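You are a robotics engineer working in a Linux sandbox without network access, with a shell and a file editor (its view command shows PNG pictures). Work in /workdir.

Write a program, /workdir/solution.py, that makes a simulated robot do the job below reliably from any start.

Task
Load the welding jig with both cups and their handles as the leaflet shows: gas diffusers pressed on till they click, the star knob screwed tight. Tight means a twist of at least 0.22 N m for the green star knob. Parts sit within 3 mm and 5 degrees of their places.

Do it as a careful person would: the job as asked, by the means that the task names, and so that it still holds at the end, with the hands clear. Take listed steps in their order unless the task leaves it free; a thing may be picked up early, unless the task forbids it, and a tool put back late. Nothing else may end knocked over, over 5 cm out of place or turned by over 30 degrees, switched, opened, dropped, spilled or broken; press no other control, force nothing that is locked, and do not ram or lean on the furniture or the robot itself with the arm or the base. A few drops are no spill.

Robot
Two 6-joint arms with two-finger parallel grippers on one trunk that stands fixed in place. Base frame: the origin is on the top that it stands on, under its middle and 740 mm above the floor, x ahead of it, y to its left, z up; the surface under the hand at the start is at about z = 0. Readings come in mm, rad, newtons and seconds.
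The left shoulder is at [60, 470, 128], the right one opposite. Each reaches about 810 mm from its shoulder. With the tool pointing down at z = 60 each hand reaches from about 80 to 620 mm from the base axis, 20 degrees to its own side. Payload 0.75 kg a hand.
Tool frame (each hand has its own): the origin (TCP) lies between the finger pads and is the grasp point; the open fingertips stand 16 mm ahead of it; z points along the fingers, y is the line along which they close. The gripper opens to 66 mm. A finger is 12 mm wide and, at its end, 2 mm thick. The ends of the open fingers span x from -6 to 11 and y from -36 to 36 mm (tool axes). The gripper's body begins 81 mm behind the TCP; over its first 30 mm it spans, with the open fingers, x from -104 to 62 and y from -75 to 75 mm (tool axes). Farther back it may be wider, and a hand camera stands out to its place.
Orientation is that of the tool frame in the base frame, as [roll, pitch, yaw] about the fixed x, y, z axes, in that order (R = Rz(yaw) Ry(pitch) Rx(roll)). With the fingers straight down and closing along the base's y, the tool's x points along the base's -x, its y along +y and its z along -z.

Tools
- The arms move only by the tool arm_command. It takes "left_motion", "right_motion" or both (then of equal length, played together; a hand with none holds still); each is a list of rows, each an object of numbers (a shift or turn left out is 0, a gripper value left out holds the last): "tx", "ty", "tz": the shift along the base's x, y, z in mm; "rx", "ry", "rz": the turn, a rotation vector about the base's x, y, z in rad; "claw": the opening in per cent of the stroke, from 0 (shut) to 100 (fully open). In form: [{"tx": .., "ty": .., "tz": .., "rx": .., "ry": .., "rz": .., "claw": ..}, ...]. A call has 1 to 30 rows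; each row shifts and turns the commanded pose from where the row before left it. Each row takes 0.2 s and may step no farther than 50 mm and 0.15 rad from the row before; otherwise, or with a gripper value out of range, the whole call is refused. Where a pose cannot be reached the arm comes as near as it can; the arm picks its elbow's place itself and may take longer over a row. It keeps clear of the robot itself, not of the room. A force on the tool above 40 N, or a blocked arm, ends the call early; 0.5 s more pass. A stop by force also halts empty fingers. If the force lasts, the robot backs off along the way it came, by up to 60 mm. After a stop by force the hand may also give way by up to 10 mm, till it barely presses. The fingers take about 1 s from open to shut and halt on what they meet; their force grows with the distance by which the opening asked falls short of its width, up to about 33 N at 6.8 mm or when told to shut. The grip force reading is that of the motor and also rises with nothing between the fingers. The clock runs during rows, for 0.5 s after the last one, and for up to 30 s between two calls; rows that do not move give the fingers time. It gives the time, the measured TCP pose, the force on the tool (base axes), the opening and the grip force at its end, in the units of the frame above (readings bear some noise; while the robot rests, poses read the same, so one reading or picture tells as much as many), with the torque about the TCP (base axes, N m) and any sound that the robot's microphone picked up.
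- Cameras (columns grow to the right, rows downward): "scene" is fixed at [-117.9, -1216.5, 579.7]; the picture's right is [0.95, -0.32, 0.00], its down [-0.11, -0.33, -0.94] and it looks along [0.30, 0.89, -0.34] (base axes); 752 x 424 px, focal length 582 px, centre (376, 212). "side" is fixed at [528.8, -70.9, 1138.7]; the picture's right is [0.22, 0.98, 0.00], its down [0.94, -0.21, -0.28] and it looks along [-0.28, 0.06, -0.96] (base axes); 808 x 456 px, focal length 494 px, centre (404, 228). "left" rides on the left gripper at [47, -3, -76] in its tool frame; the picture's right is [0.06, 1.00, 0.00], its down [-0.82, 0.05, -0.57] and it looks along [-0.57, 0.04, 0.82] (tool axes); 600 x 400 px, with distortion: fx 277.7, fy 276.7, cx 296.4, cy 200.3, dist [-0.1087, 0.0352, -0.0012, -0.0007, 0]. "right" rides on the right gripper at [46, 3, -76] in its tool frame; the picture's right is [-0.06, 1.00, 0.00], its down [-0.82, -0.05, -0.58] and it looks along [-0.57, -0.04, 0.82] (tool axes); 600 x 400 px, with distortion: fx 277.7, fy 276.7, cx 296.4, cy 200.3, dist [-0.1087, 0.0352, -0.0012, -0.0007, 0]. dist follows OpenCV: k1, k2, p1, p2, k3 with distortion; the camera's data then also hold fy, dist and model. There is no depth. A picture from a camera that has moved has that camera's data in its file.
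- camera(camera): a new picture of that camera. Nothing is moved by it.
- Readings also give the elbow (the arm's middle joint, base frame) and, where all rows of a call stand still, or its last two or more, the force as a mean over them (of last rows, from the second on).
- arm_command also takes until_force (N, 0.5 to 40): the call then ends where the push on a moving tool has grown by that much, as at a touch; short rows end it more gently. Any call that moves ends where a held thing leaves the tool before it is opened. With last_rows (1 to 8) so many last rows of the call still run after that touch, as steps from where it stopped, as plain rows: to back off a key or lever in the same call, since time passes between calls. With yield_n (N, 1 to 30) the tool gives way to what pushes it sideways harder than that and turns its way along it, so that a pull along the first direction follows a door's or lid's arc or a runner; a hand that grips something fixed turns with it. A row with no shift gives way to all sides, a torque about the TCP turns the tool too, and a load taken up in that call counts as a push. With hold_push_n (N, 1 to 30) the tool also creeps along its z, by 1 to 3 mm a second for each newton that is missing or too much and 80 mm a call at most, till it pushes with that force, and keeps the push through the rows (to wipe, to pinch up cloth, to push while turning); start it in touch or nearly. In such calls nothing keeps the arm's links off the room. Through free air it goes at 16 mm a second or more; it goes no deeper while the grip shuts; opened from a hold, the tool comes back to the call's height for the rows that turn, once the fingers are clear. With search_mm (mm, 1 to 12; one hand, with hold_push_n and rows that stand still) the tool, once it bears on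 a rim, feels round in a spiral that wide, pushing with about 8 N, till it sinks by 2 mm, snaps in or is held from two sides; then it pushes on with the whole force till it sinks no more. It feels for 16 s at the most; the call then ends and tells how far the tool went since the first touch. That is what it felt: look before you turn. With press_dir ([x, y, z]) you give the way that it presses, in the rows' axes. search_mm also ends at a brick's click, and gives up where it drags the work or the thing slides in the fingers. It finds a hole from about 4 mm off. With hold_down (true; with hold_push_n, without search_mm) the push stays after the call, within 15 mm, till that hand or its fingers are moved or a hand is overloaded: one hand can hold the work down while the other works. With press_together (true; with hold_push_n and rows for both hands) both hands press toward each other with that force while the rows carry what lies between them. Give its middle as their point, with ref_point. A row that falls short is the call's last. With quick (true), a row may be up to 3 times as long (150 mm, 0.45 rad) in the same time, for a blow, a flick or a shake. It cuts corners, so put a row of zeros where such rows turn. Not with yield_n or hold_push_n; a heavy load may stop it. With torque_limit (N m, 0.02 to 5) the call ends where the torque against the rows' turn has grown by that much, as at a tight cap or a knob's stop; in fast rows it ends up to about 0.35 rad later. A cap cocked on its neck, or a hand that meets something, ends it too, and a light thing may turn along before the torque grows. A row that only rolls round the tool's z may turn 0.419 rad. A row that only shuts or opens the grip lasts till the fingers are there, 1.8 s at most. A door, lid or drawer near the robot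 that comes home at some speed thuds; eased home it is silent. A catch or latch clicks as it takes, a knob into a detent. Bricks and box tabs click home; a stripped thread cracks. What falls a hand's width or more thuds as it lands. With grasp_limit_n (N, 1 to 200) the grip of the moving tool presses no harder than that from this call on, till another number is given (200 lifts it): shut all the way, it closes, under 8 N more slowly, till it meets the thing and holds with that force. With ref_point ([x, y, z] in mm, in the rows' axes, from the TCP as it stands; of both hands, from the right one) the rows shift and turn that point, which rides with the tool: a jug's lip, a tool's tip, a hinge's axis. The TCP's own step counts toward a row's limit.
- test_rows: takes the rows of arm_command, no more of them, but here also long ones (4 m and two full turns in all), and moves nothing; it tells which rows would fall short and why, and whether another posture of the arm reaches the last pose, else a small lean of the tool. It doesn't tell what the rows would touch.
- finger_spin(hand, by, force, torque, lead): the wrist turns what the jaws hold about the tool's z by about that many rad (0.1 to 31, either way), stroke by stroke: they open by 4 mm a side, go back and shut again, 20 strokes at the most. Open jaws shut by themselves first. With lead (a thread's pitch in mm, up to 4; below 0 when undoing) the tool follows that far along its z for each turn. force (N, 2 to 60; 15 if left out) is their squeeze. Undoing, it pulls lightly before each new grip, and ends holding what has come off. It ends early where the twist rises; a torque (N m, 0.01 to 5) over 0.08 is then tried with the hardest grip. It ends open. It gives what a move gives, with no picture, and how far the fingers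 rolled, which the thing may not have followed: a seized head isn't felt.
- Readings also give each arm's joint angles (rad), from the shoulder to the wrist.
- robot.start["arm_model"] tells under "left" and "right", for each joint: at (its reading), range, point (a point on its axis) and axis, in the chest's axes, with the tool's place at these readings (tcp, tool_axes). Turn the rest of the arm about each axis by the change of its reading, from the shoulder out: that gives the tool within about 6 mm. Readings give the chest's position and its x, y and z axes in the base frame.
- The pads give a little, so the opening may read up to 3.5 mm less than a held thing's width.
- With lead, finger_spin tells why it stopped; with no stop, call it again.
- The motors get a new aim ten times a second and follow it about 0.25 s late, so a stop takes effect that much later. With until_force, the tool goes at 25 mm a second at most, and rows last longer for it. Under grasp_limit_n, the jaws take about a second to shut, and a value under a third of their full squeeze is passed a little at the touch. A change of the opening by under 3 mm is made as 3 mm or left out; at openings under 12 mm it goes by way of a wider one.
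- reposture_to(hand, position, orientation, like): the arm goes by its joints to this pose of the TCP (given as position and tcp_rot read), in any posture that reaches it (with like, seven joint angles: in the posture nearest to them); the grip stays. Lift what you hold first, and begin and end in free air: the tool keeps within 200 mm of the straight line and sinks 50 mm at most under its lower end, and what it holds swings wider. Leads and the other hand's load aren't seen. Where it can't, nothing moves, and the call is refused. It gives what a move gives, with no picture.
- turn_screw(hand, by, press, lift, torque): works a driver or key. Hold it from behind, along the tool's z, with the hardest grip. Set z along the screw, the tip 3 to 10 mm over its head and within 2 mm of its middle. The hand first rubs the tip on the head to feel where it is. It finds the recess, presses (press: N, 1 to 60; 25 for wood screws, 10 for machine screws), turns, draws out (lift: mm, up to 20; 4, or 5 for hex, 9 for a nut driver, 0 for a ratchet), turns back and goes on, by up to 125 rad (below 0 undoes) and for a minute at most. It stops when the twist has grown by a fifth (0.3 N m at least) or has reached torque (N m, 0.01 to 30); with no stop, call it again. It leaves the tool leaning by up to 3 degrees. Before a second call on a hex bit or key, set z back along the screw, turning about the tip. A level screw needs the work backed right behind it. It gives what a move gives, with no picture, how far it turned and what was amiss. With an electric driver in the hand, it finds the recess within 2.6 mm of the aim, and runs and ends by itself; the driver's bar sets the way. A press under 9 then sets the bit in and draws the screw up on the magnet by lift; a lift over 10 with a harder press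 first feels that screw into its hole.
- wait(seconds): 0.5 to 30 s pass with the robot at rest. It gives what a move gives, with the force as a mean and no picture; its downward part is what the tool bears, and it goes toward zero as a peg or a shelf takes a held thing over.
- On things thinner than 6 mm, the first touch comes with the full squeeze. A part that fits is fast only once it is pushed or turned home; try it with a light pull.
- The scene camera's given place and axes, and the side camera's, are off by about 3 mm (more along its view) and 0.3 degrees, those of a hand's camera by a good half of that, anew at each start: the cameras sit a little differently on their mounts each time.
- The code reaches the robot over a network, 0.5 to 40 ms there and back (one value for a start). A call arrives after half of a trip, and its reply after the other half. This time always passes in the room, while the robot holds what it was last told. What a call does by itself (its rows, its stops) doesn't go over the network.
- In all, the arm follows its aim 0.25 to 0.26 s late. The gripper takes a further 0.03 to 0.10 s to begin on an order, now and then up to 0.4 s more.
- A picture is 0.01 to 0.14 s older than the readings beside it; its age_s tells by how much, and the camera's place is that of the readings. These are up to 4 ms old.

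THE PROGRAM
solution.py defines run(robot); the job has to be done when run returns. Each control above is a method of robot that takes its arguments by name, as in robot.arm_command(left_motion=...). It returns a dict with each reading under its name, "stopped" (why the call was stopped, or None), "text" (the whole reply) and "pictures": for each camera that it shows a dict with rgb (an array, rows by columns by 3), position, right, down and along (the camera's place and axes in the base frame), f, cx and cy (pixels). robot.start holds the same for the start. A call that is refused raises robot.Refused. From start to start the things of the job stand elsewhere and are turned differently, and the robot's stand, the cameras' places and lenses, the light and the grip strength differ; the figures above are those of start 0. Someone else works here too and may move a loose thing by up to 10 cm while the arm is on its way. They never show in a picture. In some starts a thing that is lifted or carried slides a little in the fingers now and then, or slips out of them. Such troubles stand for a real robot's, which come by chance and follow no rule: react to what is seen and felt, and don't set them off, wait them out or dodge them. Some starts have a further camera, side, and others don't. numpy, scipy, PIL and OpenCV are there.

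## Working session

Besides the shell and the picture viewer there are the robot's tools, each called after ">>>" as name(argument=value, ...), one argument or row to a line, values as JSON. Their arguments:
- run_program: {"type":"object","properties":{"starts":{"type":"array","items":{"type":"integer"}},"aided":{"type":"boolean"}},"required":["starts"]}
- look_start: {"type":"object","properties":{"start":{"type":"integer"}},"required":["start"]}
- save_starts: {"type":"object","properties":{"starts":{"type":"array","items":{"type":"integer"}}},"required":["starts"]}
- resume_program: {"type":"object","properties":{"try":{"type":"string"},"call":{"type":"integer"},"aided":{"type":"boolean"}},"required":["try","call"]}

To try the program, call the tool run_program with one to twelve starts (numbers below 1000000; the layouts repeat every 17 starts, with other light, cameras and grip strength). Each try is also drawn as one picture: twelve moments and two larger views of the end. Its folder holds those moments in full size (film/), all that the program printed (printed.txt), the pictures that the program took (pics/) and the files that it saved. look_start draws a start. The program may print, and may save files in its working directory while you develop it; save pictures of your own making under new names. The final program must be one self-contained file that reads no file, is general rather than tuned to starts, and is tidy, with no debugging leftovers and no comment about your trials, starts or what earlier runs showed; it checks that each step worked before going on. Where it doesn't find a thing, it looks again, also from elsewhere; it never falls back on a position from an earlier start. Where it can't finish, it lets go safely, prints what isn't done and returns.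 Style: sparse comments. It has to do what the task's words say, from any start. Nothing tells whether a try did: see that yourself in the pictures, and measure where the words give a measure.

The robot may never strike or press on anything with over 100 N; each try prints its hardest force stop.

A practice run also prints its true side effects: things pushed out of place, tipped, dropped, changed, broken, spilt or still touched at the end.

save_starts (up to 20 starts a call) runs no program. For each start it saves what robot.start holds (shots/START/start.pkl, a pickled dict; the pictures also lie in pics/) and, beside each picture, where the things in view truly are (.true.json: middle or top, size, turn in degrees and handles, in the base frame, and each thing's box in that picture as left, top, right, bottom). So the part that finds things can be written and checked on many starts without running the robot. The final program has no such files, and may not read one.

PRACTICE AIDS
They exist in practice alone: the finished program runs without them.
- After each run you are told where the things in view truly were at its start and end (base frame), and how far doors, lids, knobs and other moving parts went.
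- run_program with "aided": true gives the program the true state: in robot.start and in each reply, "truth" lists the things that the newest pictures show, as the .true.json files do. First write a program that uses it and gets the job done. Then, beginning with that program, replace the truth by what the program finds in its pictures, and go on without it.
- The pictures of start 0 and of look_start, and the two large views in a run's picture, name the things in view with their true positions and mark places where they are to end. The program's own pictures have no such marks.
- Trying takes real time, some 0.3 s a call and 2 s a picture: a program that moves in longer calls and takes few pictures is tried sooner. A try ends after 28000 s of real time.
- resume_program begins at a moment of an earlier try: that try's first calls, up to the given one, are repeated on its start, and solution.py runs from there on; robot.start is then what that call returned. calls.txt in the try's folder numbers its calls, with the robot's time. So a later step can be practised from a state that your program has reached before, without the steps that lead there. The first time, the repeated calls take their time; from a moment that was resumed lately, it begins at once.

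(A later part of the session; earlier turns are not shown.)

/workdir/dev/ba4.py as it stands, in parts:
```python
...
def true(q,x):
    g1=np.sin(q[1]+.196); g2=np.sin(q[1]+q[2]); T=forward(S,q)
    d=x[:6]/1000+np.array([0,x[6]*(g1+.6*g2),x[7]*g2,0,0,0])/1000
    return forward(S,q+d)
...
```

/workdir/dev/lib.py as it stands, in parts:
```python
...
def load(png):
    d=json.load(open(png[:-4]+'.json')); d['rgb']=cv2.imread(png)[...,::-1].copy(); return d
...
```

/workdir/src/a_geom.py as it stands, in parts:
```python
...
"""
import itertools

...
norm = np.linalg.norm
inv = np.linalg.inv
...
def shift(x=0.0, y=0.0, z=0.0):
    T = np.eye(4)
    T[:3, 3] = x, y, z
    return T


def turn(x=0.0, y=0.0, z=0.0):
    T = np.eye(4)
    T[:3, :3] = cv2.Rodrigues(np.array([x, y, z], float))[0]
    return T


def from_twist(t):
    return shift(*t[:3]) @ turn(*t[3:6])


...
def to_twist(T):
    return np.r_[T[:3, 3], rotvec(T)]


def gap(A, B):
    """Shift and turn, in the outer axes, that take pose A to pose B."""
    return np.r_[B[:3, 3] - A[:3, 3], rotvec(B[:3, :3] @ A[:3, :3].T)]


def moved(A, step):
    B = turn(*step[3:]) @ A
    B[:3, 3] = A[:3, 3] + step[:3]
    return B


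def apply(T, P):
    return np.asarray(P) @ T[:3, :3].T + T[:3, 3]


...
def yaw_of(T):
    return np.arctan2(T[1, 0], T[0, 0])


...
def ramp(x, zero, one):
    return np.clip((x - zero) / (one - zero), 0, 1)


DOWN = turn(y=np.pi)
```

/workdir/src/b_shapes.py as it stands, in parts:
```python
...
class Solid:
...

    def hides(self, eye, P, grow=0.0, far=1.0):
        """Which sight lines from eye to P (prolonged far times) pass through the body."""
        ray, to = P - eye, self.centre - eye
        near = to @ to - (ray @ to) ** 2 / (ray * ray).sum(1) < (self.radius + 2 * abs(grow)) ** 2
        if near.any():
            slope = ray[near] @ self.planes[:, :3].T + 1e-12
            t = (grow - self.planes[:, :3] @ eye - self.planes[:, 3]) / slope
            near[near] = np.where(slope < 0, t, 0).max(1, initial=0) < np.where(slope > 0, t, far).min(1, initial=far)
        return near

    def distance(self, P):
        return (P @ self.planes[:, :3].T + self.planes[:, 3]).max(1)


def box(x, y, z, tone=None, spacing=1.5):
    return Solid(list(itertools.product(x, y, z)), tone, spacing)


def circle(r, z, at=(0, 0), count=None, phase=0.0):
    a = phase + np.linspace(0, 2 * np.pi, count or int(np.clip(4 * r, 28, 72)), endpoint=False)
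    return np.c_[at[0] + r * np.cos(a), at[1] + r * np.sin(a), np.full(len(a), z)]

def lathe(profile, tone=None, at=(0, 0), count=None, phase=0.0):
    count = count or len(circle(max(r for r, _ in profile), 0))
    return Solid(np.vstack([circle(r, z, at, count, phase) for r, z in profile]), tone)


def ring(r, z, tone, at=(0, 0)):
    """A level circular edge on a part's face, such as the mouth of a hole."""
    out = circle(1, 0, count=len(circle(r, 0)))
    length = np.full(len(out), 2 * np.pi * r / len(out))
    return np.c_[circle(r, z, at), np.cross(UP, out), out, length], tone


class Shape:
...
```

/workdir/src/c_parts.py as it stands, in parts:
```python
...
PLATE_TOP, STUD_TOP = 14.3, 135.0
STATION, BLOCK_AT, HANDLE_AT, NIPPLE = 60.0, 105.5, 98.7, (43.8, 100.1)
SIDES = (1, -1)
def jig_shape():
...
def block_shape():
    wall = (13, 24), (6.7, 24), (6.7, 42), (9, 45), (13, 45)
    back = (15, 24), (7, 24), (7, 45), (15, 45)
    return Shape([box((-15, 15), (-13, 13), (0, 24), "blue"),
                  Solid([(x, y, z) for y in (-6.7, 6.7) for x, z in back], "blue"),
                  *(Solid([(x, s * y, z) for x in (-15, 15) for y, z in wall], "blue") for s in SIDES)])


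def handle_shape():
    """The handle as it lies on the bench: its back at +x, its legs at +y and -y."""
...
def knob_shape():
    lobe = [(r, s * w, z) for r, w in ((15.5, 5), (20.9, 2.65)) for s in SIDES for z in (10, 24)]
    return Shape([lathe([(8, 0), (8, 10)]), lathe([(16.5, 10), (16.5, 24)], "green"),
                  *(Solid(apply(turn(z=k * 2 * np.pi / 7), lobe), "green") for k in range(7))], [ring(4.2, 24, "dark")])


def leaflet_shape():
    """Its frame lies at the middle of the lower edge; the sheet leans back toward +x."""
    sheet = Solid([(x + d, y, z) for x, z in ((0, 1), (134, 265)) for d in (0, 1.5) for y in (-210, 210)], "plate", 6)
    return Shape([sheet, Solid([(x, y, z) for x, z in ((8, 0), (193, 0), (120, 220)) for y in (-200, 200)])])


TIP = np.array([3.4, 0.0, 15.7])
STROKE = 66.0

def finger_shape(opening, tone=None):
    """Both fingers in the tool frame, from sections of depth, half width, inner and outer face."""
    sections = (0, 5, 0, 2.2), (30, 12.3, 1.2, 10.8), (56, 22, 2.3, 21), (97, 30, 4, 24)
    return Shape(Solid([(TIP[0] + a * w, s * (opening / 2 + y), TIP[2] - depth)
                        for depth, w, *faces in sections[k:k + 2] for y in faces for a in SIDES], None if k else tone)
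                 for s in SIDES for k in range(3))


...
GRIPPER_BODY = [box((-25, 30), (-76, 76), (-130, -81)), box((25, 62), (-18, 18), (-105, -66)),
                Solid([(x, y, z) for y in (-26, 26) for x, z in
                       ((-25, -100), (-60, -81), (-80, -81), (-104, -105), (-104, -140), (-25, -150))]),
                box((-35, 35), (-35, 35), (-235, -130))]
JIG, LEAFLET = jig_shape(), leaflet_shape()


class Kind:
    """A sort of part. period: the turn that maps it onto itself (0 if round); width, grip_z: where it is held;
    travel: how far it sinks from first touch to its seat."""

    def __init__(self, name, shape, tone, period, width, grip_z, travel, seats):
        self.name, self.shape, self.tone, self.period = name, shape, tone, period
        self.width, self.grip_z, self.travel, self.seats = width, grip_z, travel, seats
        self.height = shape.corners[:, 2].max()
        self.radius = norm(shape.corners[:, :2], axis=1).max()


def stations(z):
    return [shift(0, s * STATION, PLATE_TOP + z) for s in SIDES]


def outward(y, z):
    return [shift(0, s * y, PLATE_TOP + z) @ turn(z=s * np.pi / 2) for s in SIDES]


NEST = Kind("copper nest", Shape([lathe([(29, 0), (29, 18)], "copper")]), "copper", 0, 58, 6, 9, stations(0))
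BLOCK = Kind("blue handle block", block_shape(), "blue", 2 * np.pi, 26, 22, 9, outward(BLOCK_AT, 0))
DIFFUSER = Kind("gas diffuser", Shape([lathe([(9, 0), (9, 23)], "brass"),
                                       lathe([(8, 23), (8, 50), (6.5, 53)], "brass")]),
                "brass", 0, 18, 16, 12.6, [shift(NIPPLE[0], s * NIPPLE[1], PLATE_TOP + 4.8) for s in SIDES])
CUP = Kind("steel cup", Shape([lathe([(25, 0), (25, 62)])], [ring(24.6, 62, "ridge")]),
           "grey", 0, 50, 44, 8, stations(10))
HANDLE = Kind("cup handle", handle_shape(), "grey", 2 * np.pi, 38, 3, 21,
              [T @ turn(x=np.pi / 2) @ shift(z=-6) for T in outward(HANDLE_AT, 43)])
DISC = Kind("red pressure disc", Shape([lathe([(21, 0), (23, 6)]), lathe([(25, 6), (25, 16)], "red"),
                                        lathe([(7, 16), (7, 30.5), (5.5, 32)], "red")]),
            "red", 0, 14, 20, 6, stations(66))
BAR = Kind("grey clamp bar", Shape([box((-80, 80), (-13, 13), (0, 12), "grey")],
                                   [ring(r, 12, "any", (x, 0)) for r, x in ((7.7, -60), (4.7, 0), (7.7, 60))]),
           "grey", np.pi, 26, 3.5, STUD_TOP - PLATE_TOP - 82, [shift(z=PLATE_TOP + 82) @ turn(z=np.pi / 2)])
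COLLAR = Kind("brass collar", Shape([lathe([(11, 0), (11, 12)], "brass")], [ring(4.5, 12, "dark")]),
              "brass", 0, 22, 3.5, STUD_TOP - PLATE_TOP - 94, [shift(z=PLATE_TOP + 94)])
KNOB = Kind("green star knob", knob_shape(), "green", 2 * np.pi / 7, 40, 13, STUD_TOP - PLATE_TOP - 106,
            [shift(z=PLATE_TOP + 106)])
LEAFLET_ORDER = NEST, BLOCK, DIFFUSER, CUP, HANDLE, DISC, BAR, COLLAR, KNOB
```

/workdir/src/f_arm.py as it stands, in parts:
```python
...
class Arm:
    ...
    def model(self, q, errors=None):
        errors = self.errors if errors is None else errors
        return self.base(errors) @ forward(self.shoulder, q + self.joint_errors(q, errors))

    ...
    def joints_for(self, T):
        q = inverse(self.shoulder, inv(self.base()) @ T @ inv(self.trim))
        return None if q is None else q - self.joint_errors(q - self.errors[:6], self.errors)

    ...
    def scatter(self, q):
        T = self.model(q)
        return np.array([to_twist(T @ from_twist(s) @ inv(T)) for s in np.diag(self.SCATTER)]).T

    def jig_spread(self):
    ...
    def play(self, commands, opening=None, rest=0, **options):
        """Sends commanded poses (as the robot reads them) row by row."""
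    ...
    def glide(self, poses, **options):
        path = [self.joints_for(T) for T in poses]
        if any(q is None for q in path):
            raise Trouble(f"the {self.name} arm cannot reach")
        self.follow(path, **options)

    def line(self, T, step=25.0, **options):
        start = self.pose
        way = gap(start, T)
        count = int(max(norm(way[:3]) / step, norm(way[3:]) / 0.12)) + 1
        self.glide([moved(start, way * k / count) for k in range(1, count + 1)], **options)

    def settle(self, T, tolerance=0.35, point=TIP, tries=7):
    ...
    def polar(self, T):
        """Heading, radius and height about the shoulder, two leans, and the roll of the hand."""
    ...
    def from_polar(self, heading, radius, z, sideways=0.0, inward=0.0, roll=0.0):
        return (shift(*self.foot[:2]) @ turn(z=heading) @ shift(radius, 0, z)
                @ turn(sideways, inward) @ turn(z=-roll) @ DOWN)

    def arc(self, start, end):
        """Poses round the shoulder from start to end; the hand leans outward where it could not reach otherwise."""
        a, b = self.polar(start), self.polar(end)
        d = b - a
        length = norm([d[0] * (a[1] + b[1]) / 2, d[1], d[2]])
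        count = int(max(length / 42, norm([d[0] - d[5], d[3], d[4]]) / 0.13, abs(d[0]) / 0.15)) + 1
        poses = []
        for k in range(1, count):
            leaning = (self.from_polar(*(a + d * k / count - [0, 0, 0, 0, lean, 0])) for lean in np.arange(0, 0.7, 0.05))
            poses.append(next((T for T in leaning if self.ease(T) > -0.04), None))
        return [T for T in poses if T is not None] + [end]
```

```bash
cd /workdir && export OMP_NUM_THREADS=1 OPENBLAS_NUM_THREADS=1 && cat dev/sheet.py && python3 - <<'E'
import pickle,numpy as np
np.set_printoptions(precision=1,suppress=True,linewidth=220)
for r in ['runs/008_start2','runs/008_start16']:
    N=pickle.load(open(r+'/notes.pkl','rb'))
    sc=np.array([1e3]*6+[1]*3+[1e3]*3+[1]*3+[1e3]*5)
    for i,t,a,k in N:
        if t=='jig': print(i,a[0],'%.2f %4d %.1f'%a[1:4], (a[4]*sc)[1:18] if a[1]>.7 else '')
    for i,t,a,k in N:
        if t=='settle': print(i,'xy',np.hypot(a[0][:,0],a[0][:,1]),'z',a[0][:,2],'rot',np.linalg.norm(a[0][:,3:],axis=1))
E
```

```text
import cv2,sys,numpy as np
def sheet(files,out,cols=2,scale=1.0):
    ims=[cv2.imread(f) if isinstance(f,str) else f for f in files]
    ims=[cv2.resize(i,None,fx=scale,fy=scale,interpolation=cv2.INTER_AREA if scale<1 else cv2.INTER_CUBIC) for i in ims]
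    h=max(i.shape[0] for i in ims); w=max(i.shape[1] for i in ims)
    rows=(len(ims)+cols-1)//cols
    S=np.zeros((rows*h,cols*w,3),np.uint8)
    for k,i in enumerate(ims):
        S[(k//cols)*h:(k//cols)*h+i.shape[0],(k%cols)*w:(k%cols)*w+i.shape[1]]=i
    cv2.imwrite(out,S)
if __name__=='__main__':
    sheet(sys.argv[4:],sys.argv[1],int(sys.argv[2]),float(sys.argv[3]))
5 left 0.98  688 0.9 [ -8.3  -3.2   4.8 -19.9  16.2  -2.1  13.6  -1.1  -0.1  -0.  -17.1  -0.   -0.    0.   -0.1   0.    0.1]
7 left 0.96 1071 0.9 [  5.1  -6.3   4.4 -33.1   5.8  -6.9  16.2  -0.4   0.   -0.2 -26.4  -0.9  -0.8  -2.4   0.2  -0.4   0.3]
9 left 0.99  952 0.5 [  6.3  -6.2   4.6 -33.6   7.1  -6.8  16.4   0.2   0.1  -0.2 -25.2  -0.9  -0.9  -2.4  -0.7  -0.    0.4]
11 left 0.98  740 0.8 [  7.9  -1.4   5.  -40.2   9.   -6.8  16.9   2.2   0.2  -0.3 -23.2  -0.9  -0.9  -2.4  -0.8  -0.7   0.1]
13 left 0.96 1184 0.8 [  3.1  -2.6   4.9 -33.4   2.4  -6.8  15.6  -0.   -0.   -0.3 -29.6  -1.   -1.   -2.4  -1.   -0.7   0.1]
64 left 0.83  484 1.0 [  2.5  -2.2   3.8 -32.2   1.2  -6.5  15.5  -0.5   0.2  -0.8 -31.2  -1.1  -0.9  -2.4  -1.    0.1   0.4]
66 left 0.88  780 0.8 [  2.5  -2.4   3.8 -32.1   0.9  -6.6  15.5  -0.6   0.4  -1.  -31.5  -1.   -0.9  -2.4  -1.   -0.1   0.3]
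68 left 0.00    0 0.0 
70 left 0.00    0 0.0 
72 left 0.00    0 0.0 
74 left 0.00    0 0.0 
76 left 0.99  165 0.9 [  2.5  -2.4   3.8 -32.1   0.9  -6.6  15.5  -0.6   0.4  -1.  -31.5  -1.   -0.9  -2.4  -1.   -0.1   0.3]
77 right 0.97  712 1.2 [  1.4   0.5  30.4   0.7  -5.3  17.7 -12.8  -0.    0.1   0.1  30.4  -0.   -0.   -0.   -0.1   0.1   0.1]
79 right 0.93 1089 0.9 [  0.8   5.2  33.8  -2.7 -19.7  21.2 -12.8   1.6  -0.1  -0.1  18.   -1.   -0.8   0.5   0.2  -0.7   1. ]
81 right 0.98  961 1.9 [ 11.7   2.8  32.6 -12.9 -33.2  21.2 -15.4   4.6  -0.2  -0.    4.5  -0.9  -0.8   0.4   0.9   0.1   1.4]
83 right 0.99  749 1.6 [  9.3  -7.6  33.2  -0.1 -29.6  20.9 -14.7   0.5  -0.    0.1   8.1  -1.   -0.8   0.4   0.8  -0.8   0.9]
85 right 0.94 1133 2.1 [  3.  -11.9  33.7  14.2 -16.5  20.9 -12.   -3.5   0.2  -0.1  20.8  -0.8  -0.9   0.5   0.6  -0.8   1.1]
136 right 0.86  507 0.9 [  3.1 -11.4  34.5  14.8 -16.2  21.2 -11.8  -3.5   0.1  -0.4  21.6  -0.7  -0.9   0.5   0.5  -1.3   0.9]
138 right 0.94  744 0.9 [  1.5 -10.3  34.8  14.4 -15.5  21.3 -11.6  -3.6   0.   -0.8  22.3  -0.8  -0.9   0.5   0.8  -1.    1. ]
140 right 0.00    0 0.0 
142 right 0.00    0 0.0 
144 right 0.00    0 0.0 
146 right 0.00    0 0.0 
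148 right 0.49  158 0.2 
21 xy [0.5 0.8 1.8 0.5 0.2 0.3 0.9] z [ 0.3  1.4  0.3  0.3 -0.6  1.  -0. ] rot [7.1 4.  2.1 1.4 0.9 2.3 6.4]
29 xy [0.5 0.4 0.3 0.3 0.2 0.2 0.2] z [0.1 0.4 0.4 0.4 0.3 0.3 0.2] rot [1. 2. 2. 2. 2. 2. 2.]
37 xy [1.  0.  0.4 0.3 0.5 0.3 0.6] z [ 1.1  1.   0.  -0.1 -0.8 -0.3 -0.2] rot [3.  5.3 7.9 1.9 4.4 2.1 4.3]
45 xy [1.6 0.5 0.5 1.  0.8 0.5 0.9] z [-0.5  0.5  0.9 -2.  -0.2  0.2  0.2] rot [6.6 3.8 5.2 2.6 2.8 3.5 8.6]
53 xy [1.2 0.8 0.8 1.  0.1 0.8 0.6] z [ 0.6  0.2 -1.2  1.7 -0.  -0.9  0.6] rot [6.3 4.  4.9 4.7 1.2 2.6 2.6]
61 xy [0.8 0.8 0.2 0.2 0.2 0.5 0.7] z [-1.1  0.2  0.1 -0.  -0.1 -0.2 -0.3] rot [6.4 3.8 3.4 0.8 0.8 3.4 2. ]
93 xy [1.2 0.5 1.1 0.5 0.6 0.6 0.2] z [-0.1  0.   0.4 -0.1 -0.3 -0.3 -0.3] rot [5.4 7.4 5.8 7.6 2.8 3.4 0.8]
101 xy [1.2 0.5 0.6 0.4 1.1 0.6 0.7] z [-1.2  0.1  0.4  0.1  0.2  0.   0. ] rot [7.7 4.7 4.8 1.7 4.7 3.2 4.4]
109 xy [0.2 0.8 1.1 0.9 0.9 0.9 1. ] z [-0.4  0.6  0.5  0.3  0.3 -0.  -0.1] rot [3.6 3.7 5.  5.5 5.7 4.5 4.3]
117 xy [1.5 0.6 0.8 1.1 0.8 1.6 0.4] z [-0.5 -0.2 -0.1  0.5  0.   0.2  0.1] rot [3.8 7.7 8.2 4.3 5.6 6.2 3.4]
125 xy [0.3 0.4 0.3 0.4 0.3 0.4 1.3] z [-1.  -0.3 -0.2 -0.2 -0.3 -0.2  1.4] rot [2.  2.1 1.6 1.6 1.8 2.3 4.5]
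133 xy [0.6 0.4 0.5 0.6 1.2 0.4 0.4] z [-0.2  0.   0.1  0.   0.5  0.4  0.2] rot [3.9 3.2 5.  2.6 5.7 2.9 2.9]
5 left 0.97  705 3.6 [ 25.1   4.3  54.9  12.1  18.4  -8.2 -75.2   0.8   0.3  -0.1 -40.4  -0.    0.2   0.2   0.3   0.1   0.2]
7 left 0.91 1059 3.0 [  -6.5   35.4   53.    17.9  -55.2  -21.3  -79.1    5.     0.4    0.  -114.    -0.1   -2.3    1.8    1.2    0.2    0.1]
9 left 0.98  961 2.4 [   5.    22.    52.6   17.8  -51.1  -22.4  -76.4    4.6    0.4   -0.  -110.6   -0.2   -2.3    1.6    3.    -0.2   -0. ]
11 left 0.98  774 2.2 [  -2.5    6.2   51.2   41.3  -59.5  -23.2  -78.1   -2.5    0.1    0.  -119.5   -0.2   -2.3    1.6    3.3    1.4    0.7]
13 left 0.95 1202 2.2 [  -3.2   -0.5   50.6   49.2  -61.7  -23.2  -78.4   -3.9    0.4   -0.3 -121.5   -0.3   -2.2    1.8    4.1    1.8    0.8]
64 left 0.99  533 1.0 [  -1.5   -1.    50.5   48.4  -59.4  -22.9  -78.2   -3.6    0.3   -0.1 -119.3   -0.3   -2.2    1.9    4.5    1.7    0.7]
66 left 0.98  743 1.4 [  -1.3   -0.1   50.7   46.8  -61.   -23.2  -78.2   -3.3    0.5   -0.3 -120.9   -0.3   -2.3    1.9    4.3    1.3    0.6]
68 left 0.00    0 0.0 
70 left 0.00    0 0.0 
72 left 0.00    0 0.0 
74 left 0.00    0 0.0 
76 left 0.95  251 1.3 [   1.3   -3.2   51.    46.8  -64.1  -24.4  -77.2   -3.7    0.9   -0.3 -123.9   -0.4   -2.3    1.9    4.2    1.3    0.5]
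77 right 0.97  658 0.5 [-0.9 -1.5 10.  11.8  7.1  4.3 -2.5  1.4 -0.   0.  -3.3 -0.   0.  -0.1 -0.   0.   0.1]
79 right 0.92 1076 1.2 [ 9.5 -9.2 12.  10.6 32.4 -5.3 -5.8  1.9 -0.1  0.2 21.8 -0.9  0.3 -0.4  0.2 -0.2 -0.8]
81 right 0.99  967 0.8 [ 12.3 -12.6  12.3  10.5  30.9  -5.5  -6.4   1.9  -0.1   0.3  20.4  -0.8   0.3  -0.5   1.   -0.5  -1. ]
83 right 1.00  733 1.4 [  9.3 -23.5  13.2  24.9  34.7  -5.6  -5.4  -2.6   0.2   0.5  24.3  -0.9   0.3  -0.4   0.8  -1.4  -1.4]
85 right 0.92 1211 1.8 [  4.2 -11.8  12.3  22.2  40.   -5.7  -3.1  -2.2   0.5   0.7  29.4  -0.9   0.3  -0.5   0.5  -1.1  -1.3]
136 right 0.98  348 0.4 [  5.  -12.1  12.5  22.3  39.5  -5.7  -3.2  -2.1   0.5   0.7  29.1  -0.9   0.3  -0.5   0.5  -1.2  -1.3]
138 right 0.97  687 0.6 [  3.8 -10.9  12.7  21.8  39.6  -5.5  -2.9  -2.1   0.6   0.7  29.2  -0.8   0.3  -0.5   0.8  -1.2  -1.3]
140 right 0.00    0 0.0 
142 right 0.00    0 0.0 
144 right 0.00    0 0.0 
146 right 0.00    0 0.0 
148 right 0.00    0 0.0 
21 xy [1.1 0.5 0.6 0.6 0.8 0.7 0.6] z [-1.1 -0.6  1.4  0.5 -1.8 -0.3 -0. ] rot [1.6 2.8 3.7 5.  1.1 3.7 3.3]
29 xy [1.1 1.5 0.7 0.7 1.  0.8 0.4] z [-1.  -0.2 -0.  -0.   0.6  0.3  0.1] rot [1.9 2.1 3.  3.2 7.7 6.6 3.7]
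37 xy [0.2 0.5 0.8 0.8 0.4 0.4 0.3] z [-1.7  0.3  1.2  1.   0.4 -0.6 -0.1] rot [3.9 3.9 4.1 2.5 2.4 3.8 3.4]
45 xy [0.3 0.3 0.7 0.6 0.6 0.1 0.5] z [-0.8  0.7 -0.1  0.7  0.7 -0.3  0. ] rot [5.8 1.9 7.3 2.4 4.2 2.2 5.8]
53 xy [0.4 0.3 0.5 0.5 0.3 0.8 0.4] z [-1.4  0.7 -0.3 -0.2 -0.6 -0.4  0.1] rot [5.4 2.1 7.6 4.1 2.2 3.8 2.2]
61 xy [0.5 0.8 0.  0.2 0.7 0.4 1.3] z [-0.9  0.6 -0.3 -0.2  0.5  0.5  1.1] rot [6.1 4.5 2.7 9.  3.7 3.8 9.4]
93 xy [0.7 1.8 1.5 1.  0.7 0.3 0.9] z [ 0.2 -0.6  0.5  0.9  0.3 -0.9  0.1] rot [2.3 6.2 2.7 3.2 3.3 1.6 2.4]
101 xy [0.3 0.3 0.5 0.8 0.6 0.6 0.6] z [ 0.1  1.8  1.6  0.7  0.5  0.3 -0.3] rot [6.7 6.5 6.5 5.1 2.9 2.9 3.8]
109 xy [1.6 1.2 0.8 0.5 1.  1.2 0.6] z [-0.4  0.2  0.1  0.1 -0.3 -0.5  0.3] rot [1.2 2.1 4.4 2.5 2.4 3.2 0.9]
117 xy [1.4 1.  0.6 0.4 0.6 0.9 0.7] z [-2.   0.1 -0.9 -0.7  0.5  0.  -0.1] rot [4.4 5.  7.3 4.9 3.  3.5 2.9]
125 xy [0.8 1.1 0.7 0.5 0.7 1.5 0.3] z [ 1.   1.3  0.7  0.5 -0.7 -0.6 -0.2] rot [2.4 2.  2.5 7.2 7.9 5.  4.7]
133 xy [0.5 0.5 0.7 0.3 0.4 0.3 0.2] z [ 0.2 -0.2 -0.5 -0.2 -0.3 -0.3 -0.2] rot [5.6 5.9 4.9 3.  3.2 3.2 2.3]
```

```bash
cd /workdir && export OMP_NUM_THREADS=1 OPENBLAS_NUM_THREADS=1 && python3 - <<'E'
import json,glob
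d=json.load(open(sorted(glob.glob('shots/2/pics/*scene*.true.json'))[0]))
print(type(d), list(d.keys()) if isinstance(d,dict) else len(d))
for t in (d if isinstance(d,list) else d.get('things')): print(json.dumps(t)[:260])
import pickle
L=pickle.load(open('runs/008_start2/log.pkl','rb'))
print(L[0][2].keys()); print(L[0][2].get('truth',[None])[:2])
E
python3 dev/sheet.py pics/s.png 4 0.66 $(ls runs/008_start2/pics/*.png | sort -t/ -k4 -n | grep -v '/000_' | sed -n '1p;6,13p;18,24p')
```

```text
<class 'dict'> ['time_s', 'things']
{"name": "copper nest", "centre": [57.0, 179.0, 9.0], "size": [58.0, 58.0, 18.0], "yaw": 48.0, "tilt": 0, "foot_top_z": [0.0, 18.0], "box": [478, 244, 508, 268]}
{"name": "blue handle block", "centre": [84.0, 336.0, 23.0], "size": [30.0, 26.0, 45.0], "yaw": 50.0, "tilt": 0, "foot_top_z": [0.0, 45.0], "box": [521, 286, 541, 319]}
{"name": "small steel cup", "centre": [204.0, 275.0, 31.0], "size": [50.0, 50.0, 62.0], "yaw": -83.0, "tilt": 0, "foot_top_z": [0.0, 62.0], "box": [440, 272, 471, 317]}
{"name": "small cup handle", "centre": [306.0, 184.0, 6.0], "size": [27.0, 12.0, 38.0], "yaw": 52.0, "tilt": 90, "foot_top_z": [0.0, 12.0], "box": [371, 281, 394, 297]}
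{"name": "red pressure disc", "centre": [373.0, 395.0, 16.0], "size": [50.0, 50.0, 32.0], "yaw": -9.0, "tilt": 0, "foot_top_z": [0.0, 32.0], "box": [380, 369, 414, 401]}
{"name": "copper nest", "centre": [29.0, -327.0, 9.0], "size": [58.0, 58.0, 18.0], "yaw": 87.0, "tilt": 0, "foot_top_z": [0.0, 18.0], "box": [390, 150, 411, 164]}
{"name": "blue handle block", "centre": [401.0, 12.0, 23.0], "size": [30.0, 26.0, 45.0], "yaw": -25.0, "tilt": 0, "foot_top_z": [0.0, 45.0], "box": [298, 231, 316, 257]}
{"name": "small steel cup", "centre": [493.0, -369.0, 31.0], "size": [50.0, 50.0, 62.0], "yaw": -87.0, "tilt": 0, "foot_top_z": [0.0, 62.0], "box": [222, 156, 245, 185]}
{"name": "small cup handle", "centre": [337.0, -317.0, 6.0], "size": [27.0, 12.0, 38.0], "yaw": -99.0, "tilt": 90, "foot_top_z": [0.0, 12.0], "box": [290, 173, 305, 183]}
{"name": "red pressure disc", "centre": [264.0, -391.0, 16.0], "size": [50.0, 50.0, 32.0], "yaw": -27.0, "tilt": 0, "foot_top_z": [0.0, 32.0], "box": [307, 153, 325, 167]}
{"name": "grey clamp bar", "centre": [165.0, -244.0, 6.0], "size": [160.0, 26.0, 12.0], "yaw": -112.0, "tilt": 0, "foot_top_z": [0.0, 12.0], "box": [362, 163, 373, 195]}
{"name": "brass collar", "centre": [90.0, 7.0, 6.0], "size": [22.0, 22.0, 12.0], "yaw": -107.0, "tilt": 0, "foot_top_z": [0.0, 12.0], "box": [433, 215, 443, 224]}
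{"name": "gas diffuser", "centre": [376.0, 230.0, 27.0], "size": [18.0, 18.0, 53.0], "yaw": 136.0, "tilt": 0, "foot_top_z": [0.0, 53.0], "box": [351, 292, 361, 321]}
{"name": "gas diffuser", "centre": [250.0, -194.0, 27.0], "size": [18.0, 18.0, 53.0], "yaw": -76.0, "tilt": 0, "foot_top_z": [0.0, 53.0], "box": [340, 175, 347, 196]}
{"name": "green star knob", "centre": [393.0, -110.0, 12.0], "size": [40.0, 39.0, 24.0], "yaw": 101.0, "tilt": 0, "foot_top_z": [0.0, 24.0], "box": [287, 209, 306, 225]}
{"name": "leaflet", "centre": [549.0, 81.0, 133.0], "size": [420.0, 193.0, 265.0], "yaw": -93.0, "tilt": 0, "foot_top_z": [0.0, 265.0], "box": [180, 123, 320, 393]}
dict_keys(['stopped', 'text', 'clock', 'left_position', 'left_tcp_rot', 'left_ft_force', 'left_torque', 'left_finger_gap', 'left_gripper_force', 'left_joint angles', 'left_elbow', 'right_position', 'right_tcp_rot', 'right_ft_force', 'right_torque', 'right_finger_gap', 'right_gripper_force', 'right_joint angles', 'right_elbow', 'chest position', 'chest axes', 'truth', 'arm_model', 'pictures'])
[{'name': 'copper nest', 'centre': [57.0, 179.0, 9.0], 'size': [58.0, 58.0, 18.0], 'yaw': 48.0, 'tilt': 0, 'foot_top_z': [0.0, 18.0]}, {'name': 'blue handle block', 'centre': [84.0, 336.0, 23.0], 'size': [30.0, 26.0, 45.0], 'yaw': 50.0, 'tilt': 0, 'foot_top_z': [0.0, 45.0]}]
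```

View /workdir/pics/s.png

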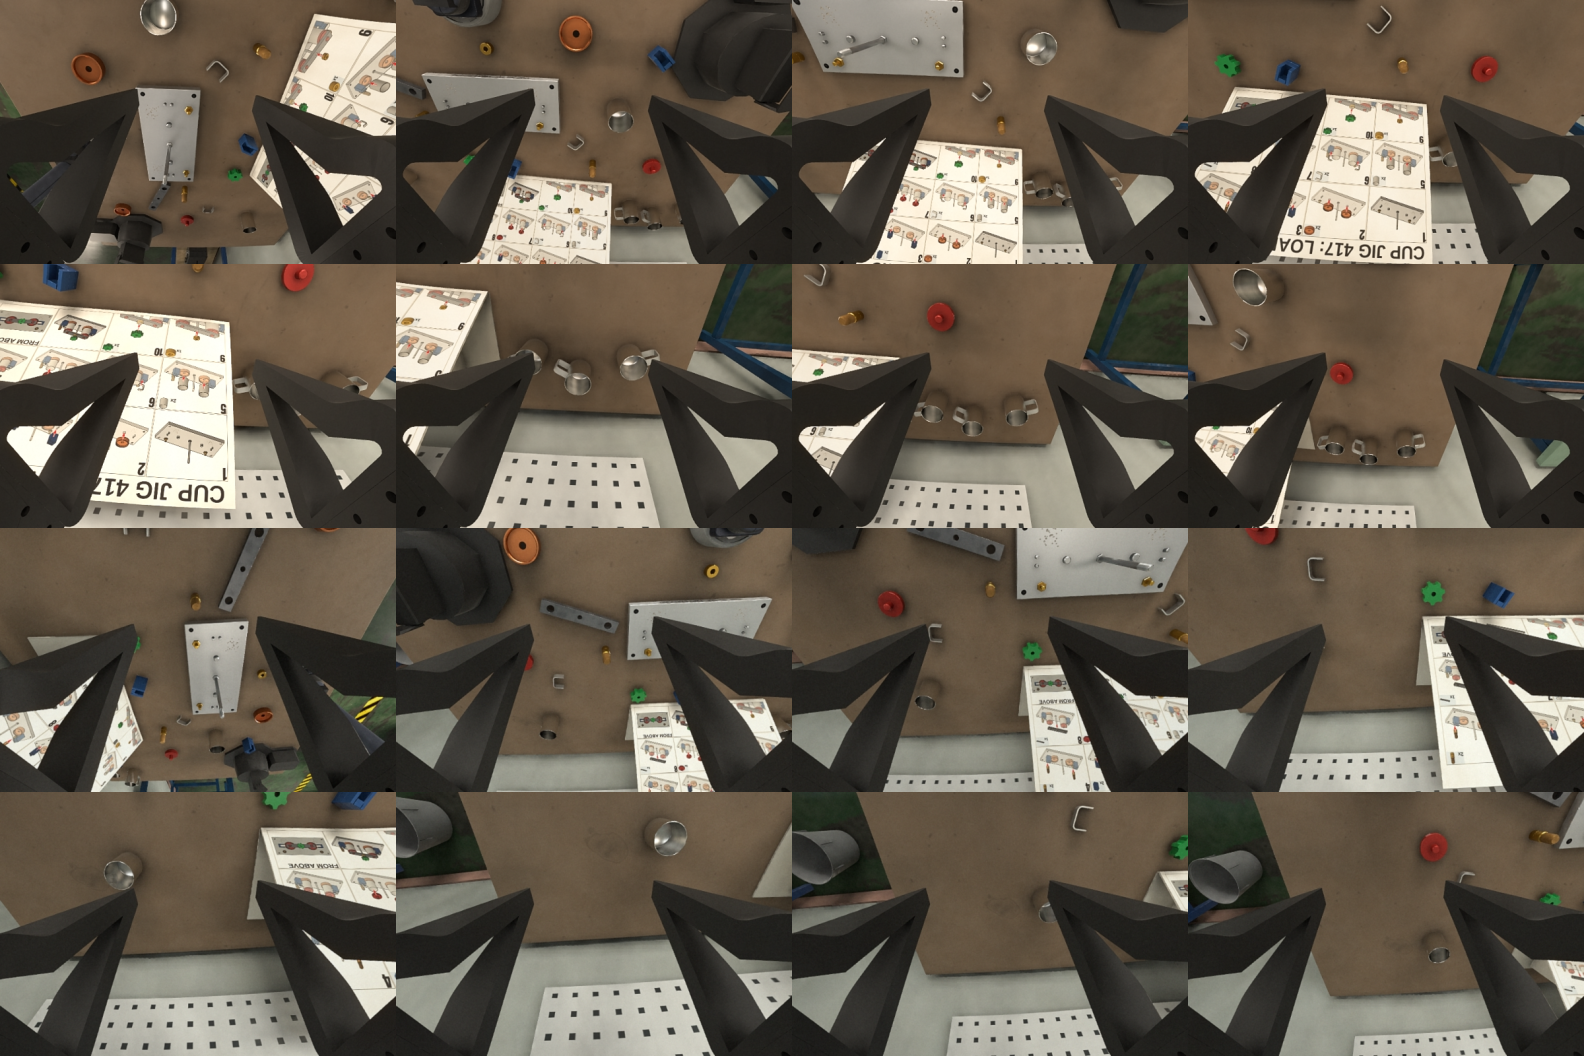

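```bash
cd /workdir && python3 - <<'E'
import re
p='src/b_shapes.py'; s=open(p).read()
s=s.replace('''    def distance(self, P):
        return (P @ self.planes[:, :3].T + self.planes[:, 3]).max(1)
''','''    def distance(self, P):
        return (P @ self.planes[:, :3].T + self.planes[:, 3]).max(1)

    def skin(self, spacing):
        points = []
        for a, b, c in self.corners[ConvexHull(self.corners).simplices]:
            count = int(2 * max(norm(b - a), norm(c - a)) / spacing) + 1
            u, v = np.array(np.tril_indices(count + 1))[:, :, None] / count
            points.append(a + (1 - u) * (b - a) + v * (c - a))
        return np.vstack(points)
''')
s=s.replace('''    def hides(self, eye, P, grow=0.0, far=1.0):
        return np.any(''','''    @functools.lru_cache(None)
    def skin(self, spacing=4.0):
        """Points all over the surface."""
        points = np.vstack([self.corners, *(s.skin(spacing) for s in self.solids)])
        return points[np.unique(np.round(points / spacing), axis=0, return_index=True)[1]]

    def distance(self, P):
        return np.min([s.distance(P) for s in self.solids], axis=0)

    def hides(self, eye, P, grow=0.0, far=1.0):
        return np.any(''')
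open(p,'w').write(s)
p='src/a_geom.py'; s=open(p).read()
s=s.replace('import itertools','import functools\nimport itertools')
s=s.replace('''def apply(T, P):''','''def between(A, B, step):
    """Poses along the straight way from A to B, ending with B."""
    way = gap(A, B)
    count = int(max(norm(way[:3]) / step, norm(way[3:]) / 0.12)) + 1
    return [moved(A, way * k / count) for k in range(1, count + 1)]


def respread(T, spread):
    """A spread of twists given in frame T, as it shows in the frame that T is given in."""
    return np.array([to_twist(T @ from_twist(0.01 * s) @ inv(T)) for s in np.diag(spread)]).T * 100


def apply(T, P):''')
open(p,'w').write(s)
p='src/f_arm.py'; s=open(p).read()
s=s.replace('''        T = self.model(q)
        return np.array([to_twist(T @ from_twist(s) @ inv(T)) for s in np.diag(self.SCATTER)]).T
''','''        return respread(self.model(q), self.SCATTER)
''')
s=s.replace('''        start = self.pose
        way = gap(start, T)
        count = int(max(norm(way[:3]) / step, norm(way[3:]) / 0.12)) + 1
        self.glide([moved(start, way * k / count) for k in range(1, count + 1)], **options)
''','''        self.glide(between(self.pose, T, step), **options)

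    def grip(self, opening, **options):
        self.play([], opening=opening, rest=1, **options)
''')
s=s[:s.index('    def arc(self')]+'''    def within_reach(self, polar):
        """The pose at these polar values, with the hand leaning as far as it must for the arm to reach."""
        for lean in np.r_[np.arange(0, 0.9, 0.05), -np.arange(0.05, 0.9, 0.05)]:
            T = self.from_polar(*(polar - [0, 0, 0, 0, lean, 0]))
            if self.ease(T) > -0.03:
                return T
        return None

    def arc(self, start, end, height):
        """Poses from start up to the height, round the shoulder, and down to end."""
        a, d = self.polar(start), self.polar(end)
        b, c = a.copy(), d.copy()
        b[2], c[2] = max(a[2], height), max(d[2], height)
        poses = []
        for first, last in (a, b), (b, c), (c, d):
            way = last - first
            length = norm([way[0] * max(first[1], last[1]), way[1], way[2]])
            count = np.ceil(max(length / 40, norm([way[0] - way[5], way[3], way[4]]) / 0.13, abs(way[0]) / 0.15))
            poses += [self.within_reach(first + way * k / count) for k in range(1, int(count) + 1)]
        return [T for T in poses[:-1] if T is not None] + [end]


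'''
open(p,'w').write(s)

p='src/c_parts.py'; s=open(p).read()
s=s.replace('''TIP = np.array([3.4, 0.0, 15.7])
''','''TIP, PAD = np.array([3.4, 0.0, 15.7]), np.array([3.4, 0.0, 10.7])
''')
s=s.replace('''JIG, LEAFLET = jig_shape(), leaflet_shape()
''','''

@functools.lru_cache(None)
def hand_shape(opening):
    return Shape(finger_shape(opening).solids + GRIPPER_BODY)


JIG, LEAFLET = jig_shape(), leaflet_shape()
TRUNK = Shape([lathe([(48, 0), (48, 95)]), lathe([(20, 95), (20, 600)])])
ARM_FOOT = Shape([lathe([(105, 0), (105, 12)]), lathe([(72, 12), (72, 78)]), lathe([(48, 78), (48, 175)])])
''')
s=s[:s.index('class Kind:')]+'''class Kind:
    """A sort of part. period: the turn that maps it onto itself (0 if round); holds: where the pads can pinch it,
    as (point, closing direction, width); travel: how far it sinks from first touch to its seat."""

    def __init__(self, name, shape, tone, period, holds, travel, seats):
        self.name, self.shape, self.tone, self.period = name, shape, tone, period
        self.holds, self.travel, self.seats = holds, travel, seats
        self.height = shape.corners[:, 2].max()
        self.radius = norm(shape.corners[:, :2], axis=1).max()
        self.spins = [turn(z=a) for a in np.arange(0, 6.28, period or np.pi / 12)]


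def stations(z):
    return [shift(0, s * STATION, PLATE_TOP + z) for s in SIDES]


def outward(y, z):
    return [shift(0, s * y, PLATE_TOP + z) @ turn(z=s * np.pi / 2) for s in SIDES]


def across(width, z, x=0.0, direction=np.pi / 2):
    return (x, 0, z), direction, width


NEST = Kind("copper nest", Shape([lathe([(29, 0), (29, 18)], "copper")]), "copper", 0, [across(58, 9)], 9, stations(0))
BLOCK = Kind("blue handle block", block_shape(), "blue", 2 * np.pi, [across(26, 27)], 9, outward(BLOCK_AT, 0))
DIFFUSER = Kind("gas diffuser", Shape([lathe([(9, 0), (9, 23)], "brass"),
                                       lathe([(8, 23), (8, 50), (6.5, 53)], "brass")]),
                "brass", 0, [across(18, 19)], 12.6, [shift(NIPPLE[0], s * NIPPLE[1], PLATE_TOP + 4.8) for s in SIDES])
CUP = Kind("steel cup", Shape([lathe([(25, 0), (25, 62)])], [ring(24.6, 62, "ridge")]),
           "grey", 0, [across(50, 47)], 8, stations(10))
HANDLE = Kind("cup handle", handle_shape(), "grey", 2 * np.pi, [across(2, 8.5, 12.5, 0)], 48,
              [T @ turn(x=np.pi / 2) @ shift(z=-6) for T in outward(HANDLE_AT, 43)])
DISC = Kind("red pressure disc", Shape([lathe([(21, 0), (23, 6)]), lathe([(25, 6), (25, 16)], "red"),
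                                        lathe([(7, 16), (7, 30.5), (5.5, 32)], "red")]),
            "red", 0, [across(14, 24)], 6, stations(66))
BAR = Kind("grey clamp bar", Shape([box((-80, 80), (-13, 13), (0, 12), "grey")],
                                   [ring(r, 12, "any", (x, 0)) for r, x in ((7.7, -60), (4.7, 0), (7.7, 60))]),
           "grey", np.pi, [across(26, 7.5)], STUD_TOP - PLATE_TOP - 82, [shift(z=PLATE_TOP + 82) @ turn(z=np.pi / 2)])
COLLAR = Kind("brass collar", Shape([lathe([(11, 0), (11, 12)], "brass")], [ring(4.5, 12, "dark")]),
              "brass", 0, [across(22, 7.5)], STUD_TOP - PLATE_TOP - 94, [shift(z=PLATE_TOP + 94)])
KNOB = Kind("green star knob", knob_shape(), "green", 2 * np.pi / 7, [across(42, 17)], STUD_TOP - PLATE_TOP - 106,
            [shift(z=PLATE_TOP + 106)])
LEAFLET_ORDER = NEST, BLOCK, DIFFUSER, CUP, HANDLE, DISC, BAR, COLLAR, KNOB


'''
open(p,'w').write(s)
E
cat > src/h_plan.py <<'E'
# ---------------------------------------------------------------- planning

class Part:
    def __init__(self, kind, pose):
        self.kind, self.pose, self.seat = kind, pose, None


class Room:
    """Obstacles as a cloud of points."""

    def __init__(self, things):
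        self.points = np.vstack([apply(T, shape.skin(4.0 if np.ptp(shape.corners) < 300 else 10.0))
                                 for shape, T in things])

    def clearance(self, shape, T, enough=20.0):
        P = apply(inv(T), self.points[norm(self.points - T[:3, 3], axis=1) < norm(shape.corners, axis=1).max() + enough])
        least = enough
        for solid in shape.solids:
            near = P[norm(P - solid.centre, axis=1) < solid.radius + least]
            if len(near):
                least = min(least, solid.distance(near).min())
        return least

    def hand_room(self, T, opening, rise=0.0):
        """Clearance of the hand at T and on its ways there: along its fingers, and from above."""
        hand = hand_shape(round(opening))
        upper = hand.corners[hand.corners[:, 2] < TIP[2] - 1]
        least = 2 * apply(T, upper)[:, 2].min() - 8
        for way in (T, T @ shift(z=-25), T @ shift(z=-55), shift(z=20) @ T, shift(z=45) @ T):
            if least > 0:
                least = min(least, self.clearance(hand, way))
        return least


class Grasp:
    """A way to hold a part; pose is the tool's pose in the part's frame."""

    def __init__(self, hold, lean, flip):
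        point, direction, self.width = hold
        self.pose = shift(*point) @ turn(z=direction + np.pi / 2 + flip) @ turn(y=lean) @ DOWN @ shift(*-PAD)
        self.opening = min(STROKE, self.width + 14)
        self.cost = 4 * abs(lean)


class Move:
    def __init__(self, arm, part, grasp, source, target, cost):
        self.arm, self.part, self.grasp, self.source, self.target, self.cost = arm, part, grasp, source, target, cost


def best_stance(arm, room, grasp, poses, rise):
    """Of the equivalent poses of a part, the one that the arm reaches best with this grasp, with its cost."""
    ranked = []
    for pose in poses:
        T = pose @ grasp.pose
        ease = min(arm.ease(T), arm.ease(shift(z=rise) @ T)) if T[2, 2] < -0.4 else -1
        if ease > 0:
            ranked.append((3 * ramp(ease, 0.25, 0) + 0.15 * abs(arm.joints_for(T)[5]), len(ranked), pose))
    best = np.inf, None
    for cost, _, pose in sorted(ranked):
        if cost >= best[0]:
            break
        T = pose @ grasp.pose
        clear = room.hand_room(T, grasp.opening)
        if clear > 3 and arm.ease(T @ shift(z=-60)) > 0 and cost + 5 * ramp(clear, 14, 3) < best[0]:
            best = cost + 5 * ramp(clear, 14, 3), pose
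    return best


def grasps_of(kind):
    leans = np.radians([-45, -40, -35, 35, 40, 45] if kind is HANDLE else [0, 10, -10, 20, -20, 30, -30, 40, -40])
    flips = (0, np.pi) if kind.period else (0,)
    return [Grasp(hold, lean, flip) for hold in kind.holds for lean in leans for flip in flips]


def best_move(arms, room, part, targets, bound=np.inf):
    kind, best = part.kind, None
    sources = [part.pose @ spin for spin in kind.spins]
    targets = [T @ spin for T in targets for spin in kind.spins]
    for grasp in sorted(grasps_of(kind), key=lambda grasp: grasp.cost):
        for arm in arms:
            if grasp.cost < bound:
                taking, source = best_stance(arm, room, grasp, sources, 30)
                if grasp.cost + taking < bound:
                    leaving, target = best_stance(arm, room, grasp, targets, kind.travel + 15)
                    if grasp.cost + taking + leaving < bound:
                        bound = grasp.cost + taking + leaving
                        best = Move(arm, part, grasp, source, target, bound)
    return best


E
cat > dev/truth.py <<'E'
NAMES={'copper nest':NEST,'blue handle block':BLOCK,'small steel cup':CUP,'small cup handle':HANDLE,'red pressure disc':DISC,'grey clamp bar':BAR,'brass collar':COLLAR,'gas diffuser':DIFFUSER,'green star knob':KNOB}
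def true_parts(truth,B):
    parts=[];leaf=None
    for t in truth:
        T=B@shift(t['centre'][0],t['centre'][1],0)@turn(z=np.radians(t['yaw']))
        T=shift(*T[:2,3])@turn(z=yaw_of(T))
        if t['name'] in NAMES: parts.append(Part(NAMES[t['name']],T))
        elif t['name']=='leaflet': leaf=T@turn(z=np.pi/2)@shift(-97)
    return parts,leaf
E
grep -l jig shots/*/pics/*.true.json | head -3; grep -h -i "jig\|nest" runs/008_start2/printed.txt | head; ls runs runs/008_start2; cat dev/ba5.py | head -40
```

```text
runs:
002_start0
003_start0
004_start2
005_start0
006_start0
007_start0
008_start1
008_start16
008_start2

runs/008_start2:
calls.txt
film
film.png
log.pkl
notes.pkl
pics
printed.txt
solution.py
from ba1 import *
S=np.array([60,-470,128.]); x=np.array([-23.01,-13.04,11.17,69.36,39.26,-27.54,2.67,-2.24,-1.18,1.23,3.35,2.3,0.04,0.43])
def campose(v):
    q=inverse(S,v.read); g1=np.sin(q[1]+.196); g2=np.sin(q[1]+q[2])
    return shift(9.8,-2.7,-1.5)@forward(S,q+x[:6]/1000+np.array([0,x[6]*(g1+.6*g2),x[7]*g2,0,0,0])/1000)@v.mount@from_twist(x[8:14]*[1,1,1,.001,.001,.001])
V5=views('runs/005_start0')[16:34]; V7=views('runs/007_start0')
def nest(p): return Shape([lathe([(29,0),(29,18)],'copper')],[ring(p['hr'],p['fz'],'dark')]) 
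def cup(p): return Shape([lathe([(25,0),(25,62)])],[ring(p['r'],62,'ridge')])
def disc(p): return Shape([lathe([(p['sr']-1.5,0),(p['sr'],1.5),(p['sr'],p['z0'])],'red'),lathe([(25,p['z0']),(25,p['z1'])],'red'),lathe([(p['r'],p['z1']),(p['r'],30.5),(p['r']-1.5,32)],'red')])
def knob(p):
    L=[Solid(apply(turn(z=k*2*np.pi/7),[(r,s*w,z) for r,w in((p['r']-1,p['w0']),(p['R'],p['w1'])) for s in(-1,1) for z in(p['z'],24)]),'green') for k in range(7)]
    return Shape([lathe([(8,0),(8,p['z'])]),lathe([(p['r'],p['z']),(p['r'],24)],'green')]+L,[ring(p['hr'],24,'dark')])
def diff(p): return Shape([lathe([(9,0),(9,p['z0'])],'brass'),lathe([(p['r'],p['z0']),(p['r'],53-p['c']),(p['r']-p['c'],53)],'brass')])
def block(p):
    S=[box((-15,15),(-13,13),(0,p['f']),'blue')]
    for s in(-1,1): S.append(Solid([(x,s*y,z) for x in(-15,15) for y,z in((13,p['f']),(p['w'],p['f']),(p['w'],45-p['cz']),(p['w']+p['cy'],45),(13,45))],'blue'))
    S.append(Solid([(x,y,z) for y in(-p['w'],p['w']) for x,z in((15,p['f']),(p['b'],p['f']),(p['b'],45-p['cz']),(p['b']+p['cy'],45),(15,45))],'blue'))
    return Shape(S)
def handle(p):
    a=np.linspace(0,np.pi/2,5); R=p['R']; t=p['t']
    path=[((-13.5,19),(0,1))]+[((13.5-R+R*np.sin(b),19-R+R*np.cos(b)),(np.sin(b),np.cos(b))) for b in a]
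    path+=[((c[0],-c[1]),(n[0],-n[1])) for c,n in path[::-1]]
    return Shape([Solid([(c[0]-d*n[0],c[1]-d*n[1],z) for c,n in pr for d in(0,t) for z in(0,12)],'grey') for pr in zip(path,path[1:])])
def start(v,name,sh,sym=None):
    C=campose(v); c=[t for t in v.truth if t['name']==name]; t=min(c,key=lambda t:norm(np.array(t['centre'])-C[:3,3]))
    T=inv(C)@shift(*t['centre'][:2],0)@turn(z=np.radians(t['yaw']))
    return [v,max((Fit(v,sh,T@turn(z=a),[5,5,.3,.002,.002,.1]) for a in (sym or [0])),key=lambda f:f.support).pose,0]
def alledges(sh,T): return apply(T,np.vstack([s.edges[(s.edges[:,6:9]*s.edges[:,9:12]).sum(1)<.95,:3] for s in sh.solids]))
if __name__=='__main__':
  ims=[]
  for name,build,p,vs,sym in [('red pressure disc',disc,dict(sr=23,z0=6,z1=16,r=6),V5[9:12]+V7[13:16],None),
    ('green star knob',knob,dict(r=16,R=20,w0=4,w1=2.5,z=10,hr=4),[V5[7],V5[8],V7[0],V7[10],V7[11]],[0,.3,.6]),
    ('gas diffuser',diff,dict(z0=22,r=8,c=2),[V7[9]],None),
    ('blue handle block',block,dict(f=22,w=7,cz=3,cy=3,b=9),V5[12:15]+V7[16:18]+[V7[13]],None),
    ('small cup handle',handle,dict(R=8,t=2.5),V5[6:9]+[V7[15]],None),
    ('small steel cup',cup,dict(r=24.4),V5[15:18],None)]:
    items=[start(v,name,build(p),sym) for v in vs]
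    F=bundle(build,p,list(p),items,[3,3,.5,.003,.003,.05],4)
    print([(to_twist(campose(v)@f.pose)*[1,1,1,57.3,57.3,57.3]).round(1)[[0,1,2,5]].tolist() for v,f in zip(vs,F)])
    sel={'blue handle block':(0,1,3,5),'small cup handle':(0,1,3),'gas diffuser':(0,),'small steel cup':(1,)}.get(name,(-2,-1))
```

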